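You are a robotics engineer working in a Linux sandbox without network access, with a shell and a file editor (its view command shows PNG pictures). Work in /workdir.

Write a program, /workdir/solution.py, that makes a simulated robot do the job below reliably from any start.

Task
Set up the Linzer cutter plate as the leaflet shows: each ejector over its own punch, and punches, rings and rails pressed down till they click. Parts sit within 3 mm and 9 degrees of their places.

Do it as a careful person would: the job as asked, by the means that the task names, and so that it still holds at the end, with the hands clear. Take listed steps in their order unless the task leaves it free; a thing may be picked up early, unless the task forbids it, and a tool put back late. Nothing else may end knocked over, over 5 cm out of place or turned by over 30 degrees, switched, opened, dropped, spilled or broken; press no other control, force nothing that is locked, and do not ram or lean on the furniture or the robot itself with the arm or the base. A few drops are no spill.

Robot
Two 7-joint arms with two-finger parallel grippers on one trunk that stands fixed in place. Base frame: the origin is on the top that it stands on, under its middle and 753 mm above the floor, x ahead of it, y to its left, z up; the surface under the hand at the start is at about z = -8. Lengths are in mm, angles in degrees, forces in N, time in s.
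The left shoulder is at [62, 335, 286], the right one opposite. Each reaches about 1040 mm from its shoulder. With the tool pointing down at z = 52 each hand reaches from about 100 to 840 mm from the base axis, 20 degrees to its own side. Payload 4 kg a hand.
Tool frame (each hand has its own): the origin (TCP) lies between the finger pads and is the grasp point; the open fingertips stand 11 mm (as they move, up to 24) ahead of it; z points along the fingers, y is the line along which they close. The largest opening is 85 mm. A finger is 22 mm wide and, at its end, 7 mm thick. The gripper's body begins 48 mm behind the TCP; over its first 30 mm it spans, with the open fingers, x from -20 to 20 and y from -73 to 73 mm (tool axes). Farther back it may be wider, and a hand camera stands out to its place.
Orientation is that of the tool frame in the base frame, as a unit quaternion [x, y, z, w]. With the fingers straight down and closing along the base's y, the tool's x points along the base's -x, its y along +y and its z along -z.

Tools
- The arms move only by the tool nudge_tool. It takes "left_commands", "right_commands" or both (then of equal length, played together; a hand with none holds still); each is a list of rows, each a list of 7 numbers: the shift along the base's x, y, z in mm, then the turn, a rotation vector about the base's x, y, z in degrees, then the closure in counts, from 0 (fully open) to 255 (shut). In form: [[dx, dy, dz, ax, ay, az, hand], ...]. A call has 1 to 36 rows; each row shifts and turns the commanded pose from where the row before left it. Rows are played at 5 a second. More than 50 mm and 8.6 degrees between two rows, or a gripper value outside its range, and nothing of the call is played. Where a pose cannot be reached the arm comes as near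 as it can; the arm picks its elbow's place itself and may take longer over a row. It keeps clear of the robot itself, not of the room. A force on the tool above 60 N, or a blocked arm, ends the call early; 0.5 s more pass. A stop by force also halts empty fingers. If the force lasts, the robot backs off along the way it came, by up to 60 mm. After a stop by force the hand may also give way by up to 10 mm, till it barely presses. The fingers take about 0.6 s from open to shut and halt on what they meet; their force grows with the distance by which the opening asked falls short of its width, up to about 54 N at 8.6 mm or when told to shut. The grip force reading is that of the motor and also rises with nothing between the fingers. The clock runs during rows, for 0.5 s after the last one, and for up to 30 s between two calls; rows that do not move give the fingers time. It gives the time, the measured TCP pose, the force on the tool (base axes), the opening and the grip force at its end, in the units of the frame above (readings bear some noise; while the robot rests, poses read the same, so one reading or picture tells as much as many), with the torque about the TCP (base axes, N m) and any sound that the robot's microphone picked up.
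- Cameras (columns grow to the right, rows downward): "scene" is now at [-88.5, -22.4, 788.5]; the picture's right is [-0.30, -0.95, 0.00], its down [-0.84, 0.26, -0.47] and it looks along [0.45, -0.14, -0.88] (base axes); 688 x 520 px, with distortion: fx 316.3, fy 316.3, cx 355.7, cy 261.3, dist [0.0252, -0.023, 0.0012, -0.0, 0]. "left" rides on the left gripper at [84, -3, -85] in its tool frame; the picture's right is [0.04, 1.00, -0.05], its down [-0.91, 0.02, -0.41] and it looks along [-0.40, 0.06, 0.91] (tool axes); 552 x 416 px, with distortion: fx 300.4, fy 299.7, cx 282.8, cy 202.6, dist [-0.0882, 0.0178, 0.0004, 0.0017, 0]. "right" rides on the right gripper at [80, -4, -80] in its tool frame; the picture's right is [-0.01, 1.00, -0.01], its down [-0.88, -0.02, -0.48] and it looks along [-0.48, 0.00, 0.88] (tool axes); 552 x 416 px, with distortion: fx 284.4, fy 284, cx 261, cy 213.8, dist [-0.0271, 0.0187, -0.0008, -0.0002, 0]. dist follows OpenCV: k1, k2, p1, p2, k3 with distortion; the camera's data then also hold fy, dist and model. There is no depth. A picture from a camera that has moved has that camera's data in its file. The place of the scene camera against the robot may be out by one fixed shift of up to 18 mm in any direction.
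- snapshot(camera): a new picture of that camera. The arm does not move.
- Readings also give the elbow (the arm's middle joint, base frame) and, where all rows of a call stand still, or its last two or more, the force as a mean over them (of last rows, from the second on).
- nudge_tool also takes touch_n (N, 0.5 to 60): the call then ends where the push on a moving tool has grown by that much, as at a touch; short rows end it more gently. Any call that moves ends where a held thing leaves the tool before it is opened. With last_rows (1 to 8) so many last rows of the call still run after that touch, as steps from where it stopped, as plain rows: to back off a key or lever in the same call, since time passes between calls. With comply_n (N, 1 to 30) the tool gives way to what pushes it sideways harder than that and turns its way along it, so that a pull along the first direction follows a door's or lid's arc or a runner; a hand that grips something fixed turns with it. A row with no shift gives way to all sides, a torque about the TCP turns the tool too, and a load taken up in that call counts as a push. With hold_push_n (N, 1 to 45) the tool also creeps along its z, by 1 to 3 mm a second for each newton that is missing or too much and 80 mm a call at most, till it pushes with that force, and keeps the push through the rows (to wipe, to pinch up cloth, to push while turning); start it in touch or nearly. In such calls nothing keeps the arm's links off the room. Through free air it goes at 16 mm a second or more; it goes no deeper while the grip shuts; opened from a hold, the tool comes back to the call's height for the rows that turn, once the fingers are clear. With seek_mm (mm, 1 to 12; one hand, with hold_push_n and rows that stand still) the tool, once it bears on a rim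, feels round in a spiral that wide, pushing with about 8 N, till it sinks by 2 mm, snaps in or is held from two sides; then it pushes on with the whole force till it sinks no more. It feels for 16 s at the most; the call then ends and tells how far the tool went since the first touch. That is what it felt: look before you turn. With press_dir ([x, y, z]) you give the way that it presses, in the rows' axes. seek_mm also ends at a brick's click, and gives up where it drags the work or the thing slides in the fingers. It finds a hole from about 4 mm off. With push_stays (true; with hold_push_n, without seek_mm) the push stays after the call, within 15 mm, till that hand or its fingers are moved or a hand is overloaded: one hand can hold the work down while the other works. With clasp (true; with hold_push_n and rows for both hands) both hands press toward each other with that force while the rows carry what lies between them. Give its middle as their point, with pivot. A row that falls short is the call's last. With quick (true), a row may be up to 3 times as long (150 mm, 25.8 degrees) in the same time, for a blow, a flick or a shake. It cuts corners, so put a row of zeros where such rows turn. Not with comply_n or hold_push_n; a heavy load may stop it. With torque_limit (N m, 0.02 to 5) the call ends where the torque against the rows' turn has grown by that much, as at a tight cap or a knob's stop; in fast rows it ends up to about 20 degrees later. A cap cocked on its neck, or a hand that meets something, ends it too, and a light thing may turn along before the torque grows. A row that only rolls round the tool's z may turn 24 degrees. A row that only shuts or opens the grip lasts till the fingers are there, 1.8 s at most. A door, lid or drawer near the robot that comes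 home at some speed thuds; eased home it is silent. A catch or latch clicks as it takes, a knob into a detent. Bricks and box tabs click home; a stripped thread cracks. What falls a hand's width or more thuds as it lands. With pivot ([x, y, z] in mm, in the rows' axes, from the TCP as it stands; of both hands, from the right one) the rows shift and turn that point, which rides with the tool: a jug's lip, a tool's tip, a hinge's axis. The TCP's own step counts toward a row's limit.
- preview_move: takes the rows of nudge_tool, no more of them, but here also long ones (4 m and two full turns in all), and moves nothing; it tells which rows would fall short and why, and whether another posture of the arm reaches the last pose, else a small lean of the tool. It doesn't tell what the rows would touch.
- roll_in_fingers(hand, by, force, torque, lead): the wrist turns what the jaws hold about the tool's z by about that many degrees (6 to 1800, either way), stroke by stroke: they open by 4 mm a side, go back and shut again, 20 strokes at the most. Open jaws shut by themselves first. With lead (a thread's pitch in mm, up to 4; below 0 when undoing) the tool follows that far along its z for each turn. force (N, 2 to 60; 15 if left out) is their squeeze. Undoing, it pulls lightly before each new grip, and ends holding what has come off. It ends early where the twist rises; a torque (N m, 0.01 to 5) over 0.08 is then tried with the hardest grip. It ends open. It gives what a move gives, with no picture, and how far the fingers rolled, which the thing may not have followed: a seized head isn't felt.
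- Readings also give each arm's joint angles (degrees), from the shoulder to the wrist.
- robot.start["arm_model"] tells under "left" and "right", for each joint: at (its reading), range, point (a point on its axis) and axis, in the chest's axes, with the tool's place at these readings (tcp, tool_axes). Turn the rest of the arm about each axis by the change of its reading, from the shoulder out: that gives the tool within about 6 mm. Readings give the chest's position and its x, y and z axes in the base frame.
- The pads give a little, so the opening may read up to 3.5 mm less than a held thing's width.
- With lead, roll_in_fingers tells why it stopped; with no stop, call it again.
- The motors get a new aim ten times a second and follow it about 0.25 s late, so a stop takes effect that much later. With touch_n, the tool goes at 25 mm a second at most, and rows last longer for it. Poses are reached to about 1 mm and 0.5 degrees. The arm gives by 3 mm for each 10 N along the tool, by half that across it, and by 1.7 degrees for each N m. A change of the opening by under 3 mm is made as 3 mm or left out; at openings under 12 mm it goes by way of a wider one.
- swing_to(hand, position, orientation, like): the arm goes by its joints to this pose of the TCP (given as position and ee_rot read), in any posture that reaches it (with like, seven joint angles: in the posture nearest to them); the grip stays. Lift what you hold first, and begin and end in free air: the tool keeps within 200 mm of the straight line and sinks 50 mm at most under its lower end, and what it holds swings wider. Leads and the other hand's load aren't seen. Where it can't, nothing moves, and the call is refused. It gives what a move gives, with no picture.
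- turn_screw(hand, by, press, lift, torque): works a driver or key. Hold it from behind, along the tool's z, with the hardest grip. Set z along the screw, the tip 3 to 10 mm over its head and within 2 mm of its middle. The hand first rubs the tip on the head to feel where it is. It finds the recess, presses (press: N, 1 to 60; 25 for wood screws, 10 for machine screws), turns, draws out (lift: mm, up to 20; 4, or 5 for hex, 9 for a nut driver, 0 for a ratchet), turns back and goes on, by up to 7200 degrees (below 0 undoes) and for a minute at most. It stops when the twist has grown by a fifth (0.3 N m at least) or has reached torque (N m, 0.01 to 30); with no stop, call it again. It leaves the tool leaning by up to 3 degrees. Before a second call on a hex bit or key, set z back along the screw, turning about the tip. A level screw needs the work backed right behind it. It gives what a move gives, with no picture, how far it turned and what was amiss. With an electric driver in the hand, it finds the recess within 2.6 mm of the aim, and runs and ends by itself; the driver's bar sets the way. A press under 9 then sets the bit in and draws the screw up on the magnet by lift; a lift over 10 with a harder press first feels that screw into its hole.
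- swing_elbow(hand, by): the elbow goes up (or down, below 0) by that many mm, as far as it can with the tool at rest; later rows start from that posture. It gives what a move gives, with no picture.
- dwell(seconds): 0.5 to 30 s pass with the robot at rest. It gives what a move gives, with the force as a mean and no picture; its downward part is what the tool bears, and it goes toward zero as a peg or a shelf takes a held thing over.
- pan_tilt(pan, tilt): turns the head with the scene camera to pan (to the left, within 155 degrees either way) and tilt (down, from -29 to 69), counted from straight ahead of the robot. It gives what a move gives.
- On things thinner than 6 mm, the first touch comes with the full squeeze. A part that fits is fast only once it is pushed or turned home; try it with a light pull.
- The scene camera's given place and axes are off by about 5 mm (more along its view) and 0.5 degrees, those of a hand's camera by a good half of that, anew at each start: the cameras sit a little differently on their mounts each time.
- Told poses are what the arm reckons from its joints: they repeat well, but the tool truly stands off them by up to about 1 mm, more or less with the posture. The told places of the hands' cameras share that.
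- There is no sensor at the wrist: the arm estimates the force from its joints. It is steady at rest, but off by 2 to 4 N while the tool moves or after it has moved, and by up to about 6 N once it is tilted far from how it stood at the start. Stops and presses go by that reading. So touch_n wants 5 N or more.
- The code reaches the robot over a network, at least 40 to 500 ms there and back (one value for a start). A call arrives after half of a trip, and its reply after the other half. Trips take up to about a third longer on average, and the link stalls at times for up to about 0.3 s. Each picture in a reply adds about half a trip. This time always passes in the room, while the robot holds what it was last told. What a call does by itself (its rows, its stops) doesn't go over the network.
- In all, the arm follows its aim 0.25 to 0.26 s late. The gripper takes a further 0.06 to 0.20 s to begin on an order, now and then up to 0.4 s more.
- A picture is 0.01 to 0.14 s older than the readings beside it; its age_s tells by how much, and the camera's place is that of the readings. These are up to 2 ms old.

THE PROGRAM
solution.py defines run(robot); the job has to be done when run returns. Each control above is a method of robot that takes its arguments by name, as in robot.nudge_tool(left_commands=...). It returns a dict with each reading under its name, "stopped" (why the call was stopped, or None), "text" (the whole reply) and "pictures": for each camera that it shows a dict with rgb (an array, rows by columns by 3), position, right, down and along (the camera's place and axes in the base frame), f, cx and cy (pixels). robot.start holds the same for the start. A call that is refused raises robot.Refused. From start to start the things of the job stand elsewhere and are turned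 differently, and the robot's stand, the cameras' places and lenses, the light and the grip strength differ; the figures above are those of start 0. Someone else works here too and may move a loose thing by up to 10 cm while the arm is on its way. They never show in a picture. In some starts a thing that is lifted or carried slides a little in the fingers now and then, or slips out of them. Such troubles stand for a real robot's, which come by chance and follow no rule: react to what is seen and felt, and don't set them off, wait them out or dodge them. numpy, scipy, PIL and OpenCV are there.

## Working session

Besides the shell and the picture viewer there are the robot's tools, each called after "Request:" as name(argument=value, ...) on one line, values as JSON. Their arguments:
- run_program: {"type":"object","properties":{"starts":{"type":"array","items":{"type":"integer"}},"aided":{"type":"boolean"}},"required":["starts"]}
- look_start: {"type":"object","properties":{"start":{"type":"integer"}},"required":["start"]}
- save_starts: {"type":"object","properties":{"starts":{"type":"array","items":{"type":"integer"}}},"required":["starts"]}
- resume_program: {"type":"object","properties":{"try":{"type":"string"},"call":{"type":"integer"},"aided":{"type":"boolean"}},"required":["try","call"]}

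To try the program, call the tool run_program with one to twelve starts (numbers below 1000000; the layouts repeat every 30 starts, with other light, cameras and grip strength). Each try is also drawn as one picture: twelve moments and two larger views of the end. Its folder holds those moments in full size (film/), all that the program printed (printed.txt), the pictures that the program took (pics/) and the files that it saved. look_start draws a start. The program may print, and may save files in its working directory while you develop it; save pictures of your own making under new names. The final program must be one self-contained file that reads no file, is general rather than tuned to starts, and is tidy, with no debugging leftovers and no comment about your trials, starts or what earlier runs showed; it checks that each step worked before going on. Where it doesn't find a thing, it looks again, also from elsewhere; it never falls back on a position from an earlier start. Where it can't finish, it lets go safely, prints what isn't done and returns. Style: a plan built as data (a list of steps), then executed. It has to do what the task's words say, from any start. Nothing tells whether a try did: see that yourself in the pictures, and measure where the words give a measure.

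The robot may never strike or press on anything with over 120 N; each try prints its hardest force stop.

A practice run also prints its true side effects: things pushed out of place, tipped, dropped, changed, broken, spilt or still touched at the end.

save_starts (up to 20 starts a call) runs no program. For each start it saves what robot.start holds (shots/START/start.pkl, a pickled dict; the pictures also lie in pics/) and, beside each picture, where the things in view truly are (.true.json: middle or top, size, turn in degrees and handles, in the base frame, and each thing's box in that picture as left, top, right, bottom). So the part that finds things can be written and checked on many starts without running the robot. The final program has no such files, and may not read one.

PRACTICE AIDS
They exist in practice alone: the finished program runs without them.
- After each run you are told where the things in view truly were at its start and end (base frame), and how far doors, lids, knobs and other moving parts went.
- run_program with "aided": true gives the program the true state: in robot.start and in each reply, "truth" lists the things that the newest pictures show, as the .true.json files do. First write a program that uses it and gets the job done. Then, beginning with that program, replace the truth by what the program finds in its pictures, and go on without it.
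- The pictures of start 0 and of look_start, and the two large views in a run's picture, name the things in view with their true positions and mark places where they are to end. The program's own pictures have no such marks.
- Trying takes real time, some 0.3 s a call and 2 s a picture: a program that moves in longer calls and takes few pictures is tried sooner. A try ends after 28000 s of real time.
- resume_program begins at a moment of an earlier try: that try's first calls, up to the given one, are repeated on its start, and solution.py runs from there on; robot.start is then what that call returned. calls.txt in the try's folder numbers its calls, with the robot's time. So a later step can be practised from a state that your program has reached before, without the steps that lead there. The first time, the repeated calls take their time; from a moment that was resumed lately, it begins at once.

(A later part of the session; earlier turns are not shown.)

```bash
cd /workdir && ls && wc -l src/*.py && cat src/g_arm.py src/h_world.py
```

```text
base.py
build.py
cfg.json
dev.py
e1.py
ed.py
kin0.py
lg.sh
lst.py
lst.txt
lst2.py
m22.pkl
meas0.py
meas1.py
meas2.py
meas3.py
meas4.py
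meas5.py
meas6.py
mont.py
pics
runs
shots
solution.py
src
start0
t1.py
t2.py
t3.py
t4.py
t5.py
t6.py
t7.py
t_exp.py
t_survey.py
v
x1.py
   91 src/a_geo.py
   91 src/b_shape.py
  166 src/c_parts.py
  112 src/d_view.py
  133 src/e_match.py
  245 src/g_arm.py
  125 src/h_world.py
  302 src/i_scout.py
  197 src/j_plan.py
  288 src/k_fit.py
   36 src/m_run.py
   45 src/y_dev.py
 1831 total
# --------------------------------------------------------------------------- arms

GIVE = 0.3  # mm by which an arm yields to each newton along the tool


class Trouble(Exception):
    """A step went wrong in a way that a fresh look and a new attempt may mend."""


class Lost(Trouble):
    """The part at hand is not where it was thought to be."""


class Blocked(Trouble):
    """The hand has no clear way, and has not moved."""


class Linkage:
    """An arm's kinematics, from the model that the robot tells."""

    def __init__(self, model, chest):
        self.points, self.axes = np.array(model["point"]) + chest, unit(model["axis"])
        self.tcp, self.tool = np.array(model["tcp"]) + chest, np.array(model["tool_axes"]).T
        self.low, self.high = np.array(model["range"]).T
        self.tcp, self.tool, self.points, self.axes = (v[0] for v in self.forward(-np.array([model["at"]])))
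        self.shoulder = np.r_[self.points[0, :2], self.points[1, 2]]
        self.upper, self.fore, self.hand = np.diff([*self.points[1::2, 2], self.tcp[2]])

    def forward(self, postures):
        """TCP positions, tool axes, joint points and joint axes for rows of joint angles."""
        rotation, shift, points, axes = np.tile(np.eye(3), (len(postures), 1, 1)), 0.0, [], []
        for point, axis, angles in zip(self.points, self.axes, np.transpose(postures)):
            points.append(rotation @ point + shift)
            axes.append(rotation @ axis)
            rotation = rotation @ turn(angles[:, None] * axis)
            shift = points[-1] - rotation @ point
        return rotation @ self.tcp + shift, rotation @ self.tool, np.stack(points, 1), np.stack(axes, 1)

    def follow(self, postures, goal, rounds=7):
        """Bends each posture by the least that reaches the goal; keeps those within the joints' ranges."""
        for _ in range(rounds):
            tcp, tool, points, axes = self.forward(postures)
            error = np.c_[(goal[:3, 3] - tcp) / 300, np.radians(turn_vector(goal[:3, :3] @ tool.transpose(0, 2, 1)))]
            rates = np.concatenate([np.cross(axes, tcp[:, None] - points) / 300, axes], axis=2)
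            step = rates @ np.linalg.solve(rates.transpose(0, 2, 1) @ rates + 1e-4 * np.eye(6), error[..., None])
            postures = postures + np.clip(np.degrees(step[..., 0]), -20, 20)
        return postures[(abs(error).max(1) < 0.004) & (self.room(postures).min(1) > 1.5)]

    def trace(self, posture, path):
        """The postures that the arm takes when its tool is led along the path; None if a joint runs out."""
        postures = [posture[None]]
        for tool in path:
            postures.append(self.follow(postures[-1], tool, 4))
            if not len(postures[-1]):
                return None
        return np.vstack(postures)

    def raised(self, posture, tool, rise):
        """The tool pose and posture after as much of the rise as is in reach."""
        for share in (1, 0.6, 0.3):
            top = shifted(tool, Z * rise * share)
            for bent in self.follow(posture[None], top):
                if self.room(bent)[3] > 12:
                    return top, bent
        return tool, posture

    def sweep(self, first, last, arch):
        """Postures and tool poses, a row apart, from one posture to another; the shoulder lifts on the way."""
        def postures(count):
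            bow = np.outer(np.sin(np.linspace(0, np.pi, count)), np.eye(7)[1])
            return np.linspace(first, last, count) - arch * bow

        tcp, tool = self.forward(postures(40))[:2]
        turning = norm(turn_vector(tool[1:] @ tool[:-1].transpose(0, 2, 1))).max() / 8.2
        sweep = postures(int(39 * max(turning, norm(np.diff(tcp, axis=0)).max() / 40)) + 2)
        return sweep, [pose(*pair) for pair in zip(*self.forward(sweep)[:2])]

    def room(self, postures):
        return np.minimum(postures - self.low, self.high - postures)

    def postures(self, goal):
        """Postures that reach the goal, with the elbow swung to several sides."""
        reach = goal[:3, 3] - self.hand * goal[:3, 2] - self.shoulder
        span, way = norm(reach), unit(reach)
        if not 225 < span < self.upper + self.fore - 8:
            return np.empty((0, 7))
        along = (span ** 2 + self.upper ** 2 - self.fore ** 2) / (2 * span)
        up = unit(Z - way * way[2])
        swings = polar(np.sqrt(self.upper ** 2 - along ** 2), np.repeat([-45, -30, -15, 0, 15, 30, 45], 4))
        elbows = way * along + swings @ [up, np.cross(way, up)]
        flips = [np.resize([1, 1, -1, -1], len(elbows)), 1, np.resize([1, -1], len(elbows))]
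        frame, angles = np.tile(np.eye(3), (len(elbows), 1, 1)), []
        for limb, flip in zip([elbows, reach - elbows, goal[None, :3, 2]], flips):
            local = (unit(limb)[:, None] @ frame)[:, 0]
            angles += [heading(local.T * flip), flip * angle_between(local, Z)]
            frame = frame @ turn(angles[-2][:, None] * Z) @ turn(angles[-1][:, None] * Y)
        angles.append(heading((frame.transpose(0, 2, 1) @ goal[:3, :3] @ self.tool.T)[:, :, 0].T))
        return self.follow(np.transpose(angles) * np.sign(self.axes.sum(1)), goal, 4)

    def strain(self, postures):
        """Grows as postures near the joints' ends, straighten the wrist or swing the elbow aside."""
        _, _, points, axes = self.forward(postures)
        cramped = (np.maximum(0, [30, 20, 30, 8, 30, 20, 40] - self.room(postures)) ** 2).sum(1) / 60
        return (cramped + 10 * axes[:, 3, 2] ** 2 + np.maximum(0, 18 - abs(postures[:, 5])) / 3
                + (postures[:, [0, 2, 4]] ** 2).sum(1) / 100 ** 2)

    def spine(self, postures, with_hand=False):
        """Points along the middle of the upper arm, forearm and wrist."""
        tcp, _, points, _ = self.forward(postures)
        if with_hand:
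            points = np.concatenate([points, (0.3 * points[:, -1] + 0.7 * tcp)[:, None]], axis=1)
        return np.concatenate([points[:, 2:], (points[:, 1:-1] + points[:, 2:]) / 2], axis=1)


class Arm:
    """One arm with its gripper and camera."""

    def __init__(self, robot, side, readings):
        self.robot, self.side, self.readings = robot, side, readings
        self.outward = 1 if side == "left" else -1
        self.linkage = Linkage(robot.start["arm_model"][side], np.array(robot.start["chest position"]))
        self.mount, self.aim, self.closure = np.eye(4), self.tool, 0.0
        self.held, self.hold, self.clicked = None, None, False
        self.told_camera = inverse(self.tool) @ View(robot.start["pictures"][side], self.mount).told

    def reading(self, name):
        return np.array(self.readings[f"{self.side}_{name}"], float)

    @property
    def tool(self):
        return pose(self.reading("position"), Rotation.from_quat(self.reading("ee_rot")).as_matrix())

    @property
    def posture(self):
        return self.reading("joint angles")

    @property
    def gap(self):
        return float(self.reading("finger_gap"))

    @property
    def load(self):
        """The held part, where it is now."""
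        return Thing(self.held.name, self.held.shape, self.tool @ self.hold)

    def unload(self):
        self.held.pose, self.held = self.load.pose, None

    def look(self):
        picture = self.robot.snapshot(camera=self.side)["pictures"][self.side]
        view = View(picture, self.mount, self.tool, self.gap)
        keep_view(self, picture)  # DEV
        return view

    def looking_at(self, target, distance, bearing, slant):
        """The tool pose that puts the camera at this bearing from the target and this far off the vertical."""
        camera = self.told_camera @ self.mount
        ray = camera[:3, :3] @ unit([0, -0.2, 1])
        lean = np.degrees(np.arctan2(-ray[0], ray[2])) - slant
        rotation = turn(Z * (bearing + 180)) @ turn(Y * lean) @ DOWN
        return pose(target - rotation @ (camera[:3, 3] + distance * ray), rotation)

    def rows(self, path, stride=45.0):
        rows = []
        for a, b in zip([self.aim] + path, path):
            step = np.r_[b[:3, 3] - a[:3, 3], turn_vector(b[:3, :3] @ a[:3, :3].T)]
            count = int(max(1, np.ceil(norm(step[:3]) / stride), np.ceil(norm(step[3:]) / 8.4)))
            rows += [[*map(float, step / count), self.closure]] * count
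        return rows

    def play(self, rows, **options):
        before = self.posture  # DEV
        reply = self.robot.nudge_tool(**{f"{self.side}_commands": rows}, **options)
        self.readings.update(reply)
        _LOG.setdefault("moves", []).append((self.side, before, rows, options, self.posture, reply["stopped"], reply["clock"]))  # DEV
        self.clicked |= bool(re.search("heard.*(snap|click)", reply["text"]))
        note_reply(self, reply, rows, options)  # DEV
        self.check_grip()
        return reply

    def check_grip(self):
        if self.held and (self.gap < 8 or "left the tool" in self.readings["text"]):
            name = self.held.name
            self.unload()
            self.aim = self.tool
            raise Lost(f"the {name} slipped out")

    def can_follow(self, path):
        rows = self.rows(path)
        while len(rows) > 36:
            pairs = [np.array(rows[i:i + 2]) for i in range(0, len(rows), 2)]
            rows = [[*map(float, pair[:, :6].sum(0)), self.closure] for pair in pairs]
        reply = self.robot.preview_move(**{f"{self.side}_commands": rows})
        if "fall short" in reply["text"]: log("preview", reply["text"][:200])  # DEV
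        return "fall short" not in reply["text"]

    def move(self, *path, stride=45.0, **options):
        """Moves along straight lines through the poses. Gives the reason if it was stopped."""
        rows = self.rows(list(path), stride)
        for first in range(0, len(rows), 36):
            stopped = self.play(rows[first:first + 36], **options)["stopped"]
            if stopped:
                self.aim = self.tool
                return stopped
        self.aim = path[-1]
        return None

    def shift(self, by, **options):
        return self.move(shifted(self.aim, by), **options)

    def settle(self, goal, within=0.25):
        """Moves to the goal and takes out what the joints' friction leaves of the way."""
        self.move(goal, stride=10)
        for _ in range(4):
            shift, twist = goal[:3, 3] - self.tool[:3, 3], goal[:3, :3] @ self.tool[:3, :3].T
            if norm(shift[:2]) < within and norm(turn_vector(twist)) < 1.2 * within or norm(shift) > 5:
                break
            self.move(pose(self.aim[:3, 3] + 0.9 * shift, twist @ self.aim[:3, :3]))

    def push_down(self, force, seconds, **options):
        self.play([[0.0] * 6 + [self.closure]] * int(5 * seconds), hold_push_n=force, press_dir=[0, 0, -1], **options)
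        self.aim = shifted(self.tool, -Z * GIVE * max(0.0, self.reading("force")[2]))

    def swing(self, goal, posture):
        try:
            reply = self.robot.swing_to(hand=self.side, position=goal[:3, 3].tolist(), like=posture.tolist(),
                                        orientation=Rotation.from_matrix(goal[:3, :3]).as_quat().tolist())
        except self.robot.Refused as refusal:
            log("refused", refusal)  # DEV
            raise Trouble(f"the {self.side} arm cannot get there") from refusal
        self.readings.update(reply)
        note_reply(self, reply, None, {})  # DEV
        self.aim = self.tool if reply["stopped"] else goal
        self.check_grip()
        return reply["stopped"]

    def set_gap(self, gap):
        self.closure = 255.0 if gap <= 0 else closure_for(gap)
        self.play([[0.0] * 6 + [self.closure]])

    def miss(self, goal):
        """How far the tool is from the goal: mm, degrees."""
        return norm(goal[:3, 3] - self.tool[:3, 3]), norm(turn_vector(goal[:3, :3] @ self.tool[:3, :3].T))


# --------------------------------------------------------------------------- free space

class Space:
    """What stands on the table, and moves that keep clear of it."""

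    def __init__(self, robot):
        self.robot = robot
        readings = dict(robot.start)
        self.arms = [Arm(robot, side, readings) for side in ("left", "right")]
        self.floor, self.scale = -5.0, 1.0
        self.plate = self.leaflet = None
        self.boards, self.parts, self.clutter, self.parked = [], [], [], {}
        post = slab(110, 110, 330, 50)
        mast = Shape([(circle(75, 12), 0, 850, False, False)], 50)
        self.posts = [Thing("arm's foot", post, pose(arm.linkage.shoulder * [1, 1, 0] - 20 * Z)) for arm in self.arms]
        self.posts.append(Thing("mast", mast, pose(-20 * Z)))

    def things(self, but=()):
        everything = [self.plate, self.leaflet, *self.boards, *self.parts, *self.posts]
        but = [*but, *(arm.held for arm in self.arms)]
        return [thing for thing in everything if thing not in but and thing and thing.pose is not None]

    def other(self, arm):
        return self.arms[arm is self.arms[0]]

    def clearance(self, points, but=(), enough=40.0):
        """The least distance from the points to the table, the walls behind the leaflet, or any thing."""
        least = min(enough, points[:, 2].min() - self.floor)
        low, high = points.min(0), points.max(0)
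        for thing in self.things(but) + self.clutter:
            if norm(np.clip(thing.middle, low, high) - thing.middle) < thing.shape.radius + enough:
                local = apply(inverse(thing.pose), points)
                least = min(least, thing.shape.distance(local).min())
        if self.leaflet:
            right = self.leaflet.pose[:3, 0]
            offsets = points - self.leaflet.middle
            least = min(least, 690 + (offsets @ right).min(), 90 - (offsets @ np.cross(Z, right)).max())
        return least

    def hand_clearance(self, arm, tool, gap=None, but=()):
        points = gripper_skin(round(arm.gap if gap is None else gap))
        if arm.held and gap is None:
            points = np.vstack([points, apply(arm.hold, arm.held.sketch.points)])
        return self.clearance(apply(tool, points), but)

    def limb_clearance(self, arm, postures, but):
        return self.clearance(arm.linkage.spine(np.atleast_2d(postures)).reshape(-1, 3), but, 70) - 48

    def limbs_clear(self, arm, postures):
        now = self.limb_clearance(arm, arm.posture, self.posts)
        return self.limb_clearance(arm, postures, self.posts) > min(8.0, now - 3)

    def best_posture(self, arm, goal, near=None):
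        """The most comfortable posture for the goal and its cost, or (None, inf)."""
        postures = arm.linkage.postures(goal)
        if len(postures):
            costs = arm.linkage.strain(postures)
            if near is not None:
                costs += abs(postures - near).max(1) / 90
            if self.other(arm) in self.parked:
                apart = norm(arm.linkage.spine(postures, True)[:, :, None] - self.parked[self.other(arm)]).min((1, 2))
                costs += np.maximum(0, 230 - apart) ** 2 / 300
            for k in np.argsort(costs):
                if self.limb_clearance(arm, postures[k], self.posts[:2]) > 10:
                    return postures[k], costs[k]
        return None, np.inf

    def route(self, arm, goal, posture):
        """The lowest clear way: straight up, across as the joints would sweep, and straight down."""
        start = arm.tool
        margin = min(14.0, self.hand_clearance(arm, start) + 6, self.hand_clearance(arm, goal) + 6)
        for rise in (0, 25, 50, 85, 130, 190, 260):
            level = min(start[2, 3], goal[2, 3]) + rise
            (up, first), (over, last) = (arm.linkage.raised(q, end, max(level - end[2, 3], rise / 3))
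                                         for q, end in ((arm.posture, start), (posture, goal)))
            sweep, path = arm.linkage.sweep(first, last, rise / 20)
            path[0], path[-1] = up, over
            if rise > 100:
                margin = max(4.0, min(margin, self.hand_clearance(arm, up) - 3, self.hand_clearance(arm, over) - 3))
            if self.limbs_clear(arm, sweep) and all(self.hand_clearance(arm, tool) > margin for tool in path):
                return path, sweep
        raise Blocked(f"the {arm.side} hand has no clear way")

    def park(self, arm):
        """Takes the hand up and out to its own side, unless it is there."""
        goal = arm.looking_at([335, self.plate.middle[1] + 520 * arm.outward, self.floor], 310, 90 * arm.outward, 0)
        if arm.miss(goal)[0] > 60:
            self.travel(arm, goal, alone=False)
        self.parked[arm] = arm.linkage.spine(arm.posture[None], True)[0]

    def travel(self, arm, goal, alone=True):
        """Takes the hand through free air to the goal; the other hand first makes way if it is to be alone."""
        if alone:
            self.park(self.other(arm))
        for facing in (arm.tool, goal):
            try:
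                return self.go(arm, goal)
            except Blocked:
                log("detour")  # DEV
                self.go(arm, pose([390, 120 * arm.outward, self.floor + 230], turn(Z * heading(-facing[:3, 0])) @ DOWN))
        return self.go(arm, goal)

    def go(self, arm, goal):
        """Leads the tool along its route if the elbow then keeps its place; else drives the joints."""
        arm.aim = arm.tool
        posture, _ = self.best_posture(arm, goal, arm.posture)
        if posture is None:
            raise Trouble(f"the {arm.side} hand cannot reach there")
        path, sweep = self.route(arm, goal, posture)
        led = arm.linkage.trace(arm.posture, path + [goal])
        if (led is not None and self.limbs_clear(arm, led)
                and np.diff(arm.linkage.strain(np.array([posture, led[-1]]))) < 3 and arm.can_follow(path + [goal])):
            stopped = arm.move(*path, goal)
            log("travel", arm.side, goal[:3, 3], len(path), posture.round(), (arm.posture - posture).round(), abs(arm.posture - led[-1]).max().round())  # DEV
        else:
            log("travel by joints", arm.side, goal[:3, 3], len(path), arm.posture.round(), posture.round(), None if led is None else (led[-1].round(), self.limbs_clear(arm, led)))  # DEV
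            stopped = arm.move(path[0])
            for k in np.linspace(0, len(path) - 1, len(path) // 10 + 2).astype(int)[1:]:
                stopped = stopped or arm.swing(path[k], sweep[k])
            stopped = stopped or arm.move(goal)
        if stopped or arm.miss(goal)[0] > 5 or arm.miss(goal)[1] > 2.5:
            arm.aim = arm.tool
            raise Trouble(f"the {arm.side} hand did not get there")
```

```bash
cd /workdir && cat src/k_fit.py src/m_run.py src/y_dev.py; cat lg.sh build.py cfg.json
```

```text
# --------------------------------------------------------------------------- handling

CAUGHT = 3.4  # a part that stops higher than this above its seat has caught on a rim


class Fitter(Planner):
    """Takes the parts and fits them to the plate."""

    def approach(self, part, seat, shunned):
        """Looks closely at the part and brings an open hand to stand off it. Gives the grip."""
        try:
            grip = self.choose_grip(part, seat, shunned=shunned)
            arm, bearing = grip.arm, heading(grip.tool[:3, 0])
        except Trouble:
            arm, bearing = self.nearest_arm(part.middle), 0.0
        _LOG["tag"] = "inspect"  # DEV
        views = self.inspect(arm, part, bearing + 50 * part.mishaps)
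        if not views:
            raise Lost(f"the {part.name} is not where it was")
        grip = self.choose_grip(part, seat, arm, shunned)
        hold = inverse(grip.tool) @ part.pose
        self.travel(grip.arm, grip.tool @ pose(-STANDOFF * Z))
        _LOG["tag"] = "standoff"  # DEV
        view = grip.arm.look().without(self.things([part, *self.boards]), [self.plate])
        if grip.arm is arm:
            at = fit(part.shape, [*views, view], part.pose, (2, 2, 2, 3, 3, 4), (3, 2, 1.5))
        else:
            at = fit(part.shape, [view], part.pose, (2, 2, 0.5, 0.5, 0.5, 1), (6, 4, 2, 1.5))
        match = Match(part.shape, [view], at)
        log("standoff", round(match.share, 2), round(match.length), match.middle - part.middle, match.middle)  # DEV
        keep(what="standoff", name=part.name, pose=at, count=1)  # DEV
        if match.share < 0.33 or norm(match.middle - part.middle) > 4:
            raise Lost(f"the {part.name} has moved")
        part.pose = at
        return grip._replace(tool=at @ inverse(hold))

    def take(self, part, grip):
        arm = grip.arm
        arm.set_gap(grip.opening)
        arm.settle(grip.tool @ pose(-30 * Z), 0.6)
        arm.move(arm.aim @ pose(30 * Z), stride=5, touch_n=12)
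        if arm.miss(grip.tool)[0] > 3.5:
            raise Trouble(f"the fingers met something on their way to the {part.name}")
        self.close_on(arm, part, grip.width)
        arm.shift(32 * Z, stride=8)

    def close_on(self, arm, part, width):
        arm.set_gap(0)
        log("closed", part.name, arm.gap, "expected", round(width, 1), "F", arm.reading("force"), arm.reading("finger_force"))  # DEV
        if not 0.5 * min(width, 24) < arm.gap < width + 4:
            raise Trouble(f"the fingers did not close on the {part.name}")
        hold = inverse(arm.tool) @ part.pose
        sides = apply(hold, part.shape.corners)[:, 1]
        arm.held, arm.hold = part, shifted(hold, -Y * (sides.min() + sides.max()) / 2)

    def check_hold(self, arm):
        """Measures how the part sits between the fingers. Gives the picture, with the part ruled out."""
        _LOG["tag"] = "hold"  # DEV
        part, view = arm.held, arm.look()

        def match(start, spreads, reaches):
            def place(values):
                return view.tool @ varied(part.shape, start, values)
            return Match(part.shape, [view], place(adjust(lambda v: [(part.shape, view, place(v))], spreads, reaches)))

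        best = match(arm.hold, (0.6, 0.4, 0.4, 1, 2, 2), (5, 3, 2, 1.5))
        pad = Z * (fingertip(arm.gap) - PAD_DEPTH)
        slid = [shifted(turned(arm.hold, turn(Y * tip), pad), [x, 0, z])
                for x, z, tip in grid((-4, 0, 4), (0, 4, 8), (-16, -8, 0, 8, 16))]
        if part.kind == "punch":
            slid += [arm.hold @ pose(rotation=turn(Z * roll)) for roll in range(-60, 61, 12)]
        other = strongest(match(start, (2, 0.6, 2, 2, 6, 5), (6, 4, 2, 1.5)) for start in slid)
        for m in best, other: log("hold", part.name, round(m.share, 2), round(m.evidence), apply(inverse(view.tool), m.middle) - apply(arm.hold, part.shape.middle), turn_vector((inverse(view.tool) @ m.pose)[:3, :3] @ arm.hold[:3, :3].T), "gap", arm.gap)  # DEV
        if other.share > best.share + 0.08:
            best = other
        keep(what="hold", name=part.name, pose=best.pose, prior=arm.hold, count=1)  # DEV
        arm.hold = inverse(view.tool) @ best.pose
        return view.without([best])

    def let_go(self, arm, spare, back):
        if arm.held:
            arm.unload()
        arm.set_gap(min(85.0, arm.gap + spare + 1))
        arm.move(arm.aim @ pose(-back * Z), stride=10)

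    def put_down(self, arm, goal):
        part = arm.held
        self.travel(arm, shifted(goal, 36 * Z) @ inverse(arm.hold))
        self.check_hold(arm)
        at = turned(arm.load.pose, turn_onto(arm.load.pose[:3, 2], goal[:3, 2]), arm.load.middle)
        level, lowest = (apply(p, part.shape.corners)[:, 2].min() for p in (goal, at))
        tool = shifted(at, Z * (level - lowest)) @ inverse(arm.hold)
        arm.move(shifted(tool, 33 * Z), stride=10)
        if not arm.shift(-27 * Z, stride=5, touch_n=9):
            arm.shift(-6.7 * Z, stride=2, touch_n=7)
        if arm.tool[2, 3] > tool[2, 3] + 7:
            self.clutter.append(Thing("something", part.shape, goal))
            raise Trouble(f"something lies where the {part.name} was to go")
        self.let_go(arm, 12, 40)
        arm.set_gap(85)

    def hand_over(self, giver):
        """Passes a rail that is held by its top and underside to the other hand, which takes it by its sides."""
        taker, rail = self.other(giver), giver.held
        station = inverse(giver.hold)[0, 3]
        station = 0.0 if abs(station) > 62 else station - 68 * np.sign(station)
        best = np.inf, None, None
        for x, y, swing, end, top, sign in grid((330, 400), (0, -120, 120), (0, -30, 30), *[(1, -1)] * 3):
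            frame = turn(Z * swing)
            ahead = frame @ unit([0, -giver.outward, -1])
            along = frame @ X * end
            giving = pose(rotation=np.transpose([along, np.cross(ahead, along), ahead]))
            giving = shifted(giving, [x, y, self.floor + 110] - apply(giving @ giver.hold, rail.shape.middle))
            grip = pose(rail.shape.middle + station * X, np.transpose([-sign * top * X, sign * Y, -top * Z]))
            grip = grip @ pose(Z * (GRIP_INSET["rail"] - rail.shape.middle[2] - fingertip(18) + PAD_DEPTH))
            taking = giving @ giver.hold @ grip
            if taking[2, 2] < 0 and min(self.hand_clearance(giver, giving),
                                        self.hand_clearance(taker, taking @ pose(-STANDOFF * Z))) > 25:
                cost = sum(self.best_posture(arm, tool, arm.posture)[1] for arm, tool in ((giver, giving), (taker, taking)))
                best = min(best, (cost + abs(y - rail.middle[1]) / 300, giving, grip), key=lambda entry: entry[0])
        cost, giving, grip = best
        if giving is None:
            raise Trouble("the hands have no place to meet")
        log("handover", round(cost, 1), giving[:3, 3])  # DEV
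        self.travel(giver, giving)
        self.check_hold(giver)
        rail.pose = giver.load.pose
        taker.set_gap(50)
        self.travel(taker, rail.pose @ grip @ pose(-130 * Z), alone=False)
        taker.move(rail.pose @ grip @ pose(-30 * Z), stride=20)
        taker.move(rail.pose @ grip, stride=5, touch_n=12)
        if taker.miss(rail.pose @ grip)[0] > 3.5:
            raise Trouble("the second hand did not get to the rail")
        self.close_on(taker, rail, 18 * self.scale)
        if taker.hold[2, 2] > 0:
            taker.hold = taker.hold @ rail.flip
        self.let_go(giver, 22, 110)

    def line_up(self, arm, seat):
        """Brings the held part right over its seat. Gives the tool's pose with the part home."""
        part = arm.held
        lookout = shifted(seat, [0, -seat[1, 3], self.scale * TALL + (26 if part.kind == "rail" else 10)])
        for _ in range(2):
            self.travel(arm, self.plate.pose @ lookout @ inverse(arm.hold))
            if self.check_plate([self.check_hold(arm)]):
                break
            self.find_plate_again(arm)
        home = self.plate.pose @ seat @ inverse(arm.hold)
        above = shifted(home, Z * (lookout - seat)[2, 3])
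        if max(arm.miss(above)) > 5:
            self.travel(arm, above)
        arm.settle(shifted(home, Z * (part.entry + 3)))
        return home

    def insert(self, arm, seat):
        """Lowers the held part into its seat, a pose on the plate. Tells whether it went in."""
        part, home = arm.held, self.line_up(arm, seat)
        arm.clicked = False
        def state(what): log(what, "off", arm.tool[:3, 3] - home[:3, 3], turn_vector(arm.tool[:3, :3] @ home[:3, :3].T), "F", arm.reading("force"), "gap", arm.gap, "click", arm.clicked)  # DEV
        state("above")  # DEV
        arm.shift(-Z * (part.entry + 3), stride=2, touch_n=7)
        state("lowered")  # DEV
        if arm.tool[2, 3] > home[2, 3] + CAUGHT:
            arm.push_down(9, 1, seek_mm=2.5)
            arm.shift(Z * (arm.tool - arm.aim)[2, 3])
            state("sought")  # DEV
        if arm.tool[2, 3] > home[2, 3] + CAUGHT and not arm.clicked:
            arm.shift(Z * (part.entry + 6), stride=4)
            return False
        _LOG["home"] = arm.tool  # DEV
        return True

    def check_placed(self, arm, part, seat):
        """Looks whether the part that was just let go stands in its seat."""
        arm.set_gap(85)
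        _LOG["tag"] = "verify"  # DEV
        views = [arm.look()]
        for swing in (100, -100, None):
            self.check_plate(views)
            clear = [view.without(self.things([part, self.plate, *self.boards])) for view in views]
            at = fit(part.shape, clear, shifted(self.plate.pose @ seat, Z), (1, 1, 1, 1, 1, 3), (4, 3, 2, 1.5))
            error, share = inverse(self.plate.pose @ seat) @ at, Match(part.shape, clear, at).share
            log("seated?", part.name, round(share, 2), error[:3, 3], turn_vector(error[:3, :3]), "click", arm.clicked, self.hollowness(part, views, at) if part.kind == "punch" else "")  # DEV
            keep(what="verify", name=part.name, pose=at, count=1)  # DEV
            if share > 0.5 and norm(error[:2, 3]) < 2.5 and error[2, 3] < CAUGHT and norm(turn_vector(error[:3, :3])) < 8:
                part.pose = self.plate.pose @ seat
                return
            if swing:
                views.append(self.watch(arm, part.middle, 210, heading(views[0].tool[:3, 0]) + swing, 30))
        raise Lost(f"the {part.name} does not stand in its seat")

    def press_home(self, arm, part):
        """Presses on the part's top with the fingertips till it clicks."""
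        gap = 41 * self.scale if part.kind == "ring" else 0.0
        for station in (0, 0) if part.kind != "rail" else (0, -PIN_X, PIN_X, 0):
            tool = self.pressing_pose(arm, part, apply(part.pose, [station * self.scale, 0, part.shape.height]), gap)
            arm.set_gap(gap)
            self.travel(arm, shifted(tool, 16 * Z))
            arm.shift(-17 * Z, stride=3, touch_n=7)
            log("touched", arm.tool[:3, 3] - tool[:3, 3], arm.reading("force"))  # DEV
            if arm.tool[2, 3] < tool[2, 3] + CAUGHT + 1.5:
                arm.push_down(45, 2)
                if not arm.clicked:
                    arm.shift(-3 * Z, stride=0.4)
            log("pressed", arm.tool[:3, 3] - tool[:3, 3], arm.reading("force"), arm.clicked)  # DEV
            arm.shift(Z * (tool[2, 3] + 22 - arm.aim[2, 3]), stride=6)
            if arm.clicked:
                return
        dev_pull(self, arm)  # DEV
        return  # DEV
        raise Trouble(f"the {part.name} does not click")

    def advance(self, part, seat, shunned):
        """Takes the part once, and brings it a stage nearer to its seat."""
        grip = self.approach(part, seat, shunned)
        arm, goal = grip.arm, grip.goal
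        shunned.append(grip.tool)
        self.take(part, grip)
        if grip.purpose == "hand over":
            self.hand_over(arm)
            arm = self.other(arm)
            goal = self.best_goal(arm, part, arm.hold, arm.gap + 10, self.seats(part, seat), arm.posture)[1]
        if grip.purpose not in ("seat", "hand over"):
            self.put_down(arm, goal)
        elif goal is not None:
            seat = min((seat @ symmetry for symmetry in part.symmetries), key=lambda s: norm((self.plate.pose @ s - goal)[:3, 0]))
            if not any(self.insert(arm, seat) for _ in range(3)):
                raise Trouble(f"the {part.name} does not go in")
            self.let_go(arm, 8, 45)
            self.check_placed(arm, part, seat)
            if part.kind != "ejector" and not arm.clicked:
                self.press_home(arm, part)
            part.seated = True
        shunned.clear()

    def free_hands(self):
        """Puts down what is still held, and takes the hands back and opens them."""
        for arm in sorted(self.arms, key=lambda hand: hand.held is not None):
            if arm.held and not self.other(arm).held:
                arm.shift(Z * max(5.0, self.floor + 90 - arm.aim[2, 3]), stride=8)
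                self.put_down(arm, self.resting_place(arm))
            elif arm.closure:
                self.let_go(arm, 10, 60)
                arm.set_gap(85)

    def easiest(self, name, seat):
        """Of the loose parts of this name, the one that is easiest to take."""
        def cost(part):
            try:
                return np.inf if part.pose is None else self.choose_grip(part, seat).cost + 10 * part.mishaps
            except Trouble:
                return 1000.0

        loose = [part for part in self.parts if part.name == name and not part.seated]
        return min(loose, key=cost) if len(loose) > 1 else loose[0]

    def fit_part(self, name, seat):
        """Fits a part of this name into the seat. Tells whether it did."""
        part, shunned, lost = self.easiest(name, seat), [], False
        for _ in range(12):
            try:
                self.free_hands()
                if lost or part.pose is None:
                    self.search_again(part, None if part.pose is None else part.middle)
                    lost = False
                self.advance(part, seat, shunned)
            except (Trouble, self.robot.Refused) as trouble:
                log("TROUBLE", trouble)  # DEV
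                print(f"Trying again: {trouble}.")
                part.mishaps += 1
                lost |= isinstance(trouble, Lost)
            if part.seated:
                return True
        return False

    def withdraw(self):
        """Leaves both hands empty and clear of the work."""
        for arm in self.arms:
            try:
                self.free_hands()
                self.park(arm)
            except (Trouble, self.robot.Refused):
                if arm.held:
                    arm.unload()
                    arm.shift(Z * (self.floor - arm.aim[2, 3]), stride=5, touch_n=8)
                self.let_go(arm, 10, 60)


# --------------------------------------------------------------------------- the job

Step = namedtuple("Step", "part place seat")


def make_plan(pockets, scale):
    """The leaflet's steps in their order: which part goes into which seat, given as a pose on the plate."""
    bosses = list(zip(pockets, (-PITCH, 0, PITCH)))
    steps = ([(f"{name} punch", "in its pocket", (x, 0, DECK)) for name, x in bosses]
             + [(f"{name} ejector", "over its punch", (x, 0, DECK + BOSS)) for name, x in bosses]
             + [("ring", f"round the {name}", (x, 0, DECK)) for name, x in bosses]
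             + [("rail", "on the far pins", (0, PIN_Y, DECK)), ("rail", "on the near pins", (0, -PIN_Y, DECK))])
    return [Step(part, place, pose(scale * np.array(seat))) for part, place, seat in steps]


def run(robot):
    robot = dev_wrap(robot)  # DEV
    return dev_run(dev_resume(robot) or Fitter(robot))  # DEV
    fitter = Fitter(robot)
    for _ in range(3):
        try:
            fitter.survey()
            break
        except (Trouble, robot.Refused) as trouble:
            print(f"Looking again: {trouble}.")
    else:
        print("Nothing is done: the plate and its parts were not found.")
        return
    plan = make_plan(fitter.pockets, fitter.scale)
    while plan and fitter.fit_part(plan[0].part, plan[0].seat):
        plan.pop(0)
    fitter.withdraw()
    for step in plan:
        print(f"Not done: {step.part} {step.place}.")
    if not plan:
        print("The cutter plate is set up.")
import pickle as _pickle, time as _time  # DEV
_LOG = dict(views=[], notes=[], t0=_time.time(), tag='', calls=0)  # DEV
np.set_printoptions(precision=2, suppress=True, linewidth=200, legacy='1.25')  # DEV
_LOGFILE = None if 'OFFLINE' in globals() else open('log.txt', 'w')  # DEV
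def log(*a): print(f"[{_time.time() - _LOG['t0']:.0f} v{len(_LOG['views'])}]", *a, file=_LOGFILE, flush=True)  # DEV
def keep_view(arm, picture): _LOG['views'].append(dict(hand=arm.side, tag=_LOG['tag'], pic=picture, tool=arm.tool, gap=arm.gap, truth=_LOG.get('truth'), clock=arm.readings['clock']))  # DEV
def keep(**k): _LOG['notes'].append(dict(n=len(_LOG['views']), **k))  # DEV
def dump(**k): _pickle.dump({**_LOG, **k}, open('log.pkl', 'wb'))  # DEV
def note_reply(arm, r, rows, options):  # DEV
    extra = [l for l in r['text'].split('\n') if not l.startswith(('left_', 'right_', 'chest', 'head', 'clock', 'left joints', 'right joints'))]  # DEV
    if extra or options or rows is None: log('  reply', arm.side, 'swing' if rows is None else len(rows), options, r['clock'], arm.tool[:3, 3], 'F', arm.reading('force'), 'gap', arm.gap, extra)  # DEV
import os as _os, json as _json  # DEV
_CFG = _json.load(open('/workdir/cfg.json')) if 'CFG' not in globals() and _os.path.exists('/workdir/cfg.json') else globals().get('CFG', {})  # DEV
class dev_wrap:  # DEV
    def __init__(s, r): s.r, s.start, s.Refused = r, r.start, r.Refused  # DEV
    def __getattr__(s, n):  # DEV
        def f(**k): _LOG['calls'] += 1; assert _time.time() - _LOG['t0'] < 2700; r = getattr(s.r, n)(**k); _LOG['truth'] = r.get('truth'); log('HEARD in', n, re.findall('heard.*', r['text'])) if 'heard' in r['text'] and n != 'nudge_tool' else 0; return r  # DEV
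        return f  # DEV
class _P(_pickle.Pickler):  # DEV
    def persistent_id(s, o): return 'robot' if isinstance(o, dev_wrap) else o.__name__ if isinstance(o, type) and globals().get(o.__name__) is o and o.__module__ == __name__ else None  # DEV
def dev_load(f, robot):  # DEV
    u = _pickle.Unpickler(open(f, 'rb')); u.persistent_load = lambda i: robot if i == 'robot' else globals()[i]; return u.load()  # DEV
def dev_state(w):  # DEV
    import copyreg  # DEV
    for k in ('pictures', 'arm_model'): w.arms[0].readings.pop(k, None)  # DEV
    _P(open(f"state{_LOG['calls']:04d}.pkl", 'wb')).dump(w)  # DEV
def dev_resume(robot):  # DEV
    if robot.start['clock'] > 1: _LOG['calls'] = int(_CFG['state'][-8:-4]); w = dev_load(_CFG['state'], robot); w.arms[0].readings.update(robot.start); w.__dict__.setdefault('parked', {}); return w  # DEV
def dev_run(w):  # DEV
    try:  # DEV
        if not w.parts: w.survey(); w.done = 0  # DEV
        for step in make_plan(w.pockets, w.scale)[w.done:_CFG.get('until', 99)]:  # DEV
            dev_state(w); log('=====', step.part, step.place, 'call', _LOG['calls'])  # DEV
            if w.done not in _CFG.get('skip', []) and not w.fit_part(step.part, step.seat): print('NOT DONE', step.part); break  # DEV
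            w.done += 1  # DEV
        dev_state(w); w.withdraw(); print('done', w.done)  # DEV
    except Exception:  # DEV
        import traceback; print(traceback.format_exc()[-700:]); log(traceback.format_exc())  # DEV
    dev_state(w); dump(start=w.robot.start, mounts=[a.mount for a in w.arms], scale=w.scale)  # DEV
def dev_pull(w, arm):  # DEV
    arm.set_gap(62); w.travel(arm, _LOG['home'] @ pose(-45 * Z)); arm.move(_LOG['home'], stride=5, touch_n=10); arm.set_gap(0)  # DEV
    for dz in (0, 4, 4):  # DEV
        arm.shift(dz * Z, stride=2); arm.look()  # DEV
        log('PULL', arm.tool[2, 3], arm.reading('force'), [(t['name'][:8], t['centre'], t['tilt'], t['foot_top_z']) for t in _LOG.get('truth') or [] if t['name'] in ('fluted ring', 'cutter plate')])  # DEV
    arm.shift(-8 * Z, stride=2, touch_n=7); print('PULL TEST'); w.let_go(arm, 8, 45)  # DEV
#!/bin/bash
# usage: lg.sh run [from-pattern] [lines] [exclude]
grep -v -E "${4:-travel|reply|above off}" /workdir/runs/$1/log.txt | awk -v pat="${2:-=====}" '$0~pat{p=1} p' | cut -c1-${W:-200} | sed 's/  */ /g' | head -${3:-60}
import glob,sys,re
s=''.join(open(f).read() for f in sorted(glob.glob('/workdir/src/*.py')))
args=sys.argv[1:]
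if 'final' in args:
    s=''.join(l for l in s.splitlines(True) if not l.rstrip().endswith('# DEV'))
for a in args:
    if a.endswith('.py'): s+=open(a).read()
compile(s,'solution.py','exec')
open('/workdir/solution.py','w').write(s.rstrip()+'\n'); print(len(s.splitlines()),'lines')
{}
```

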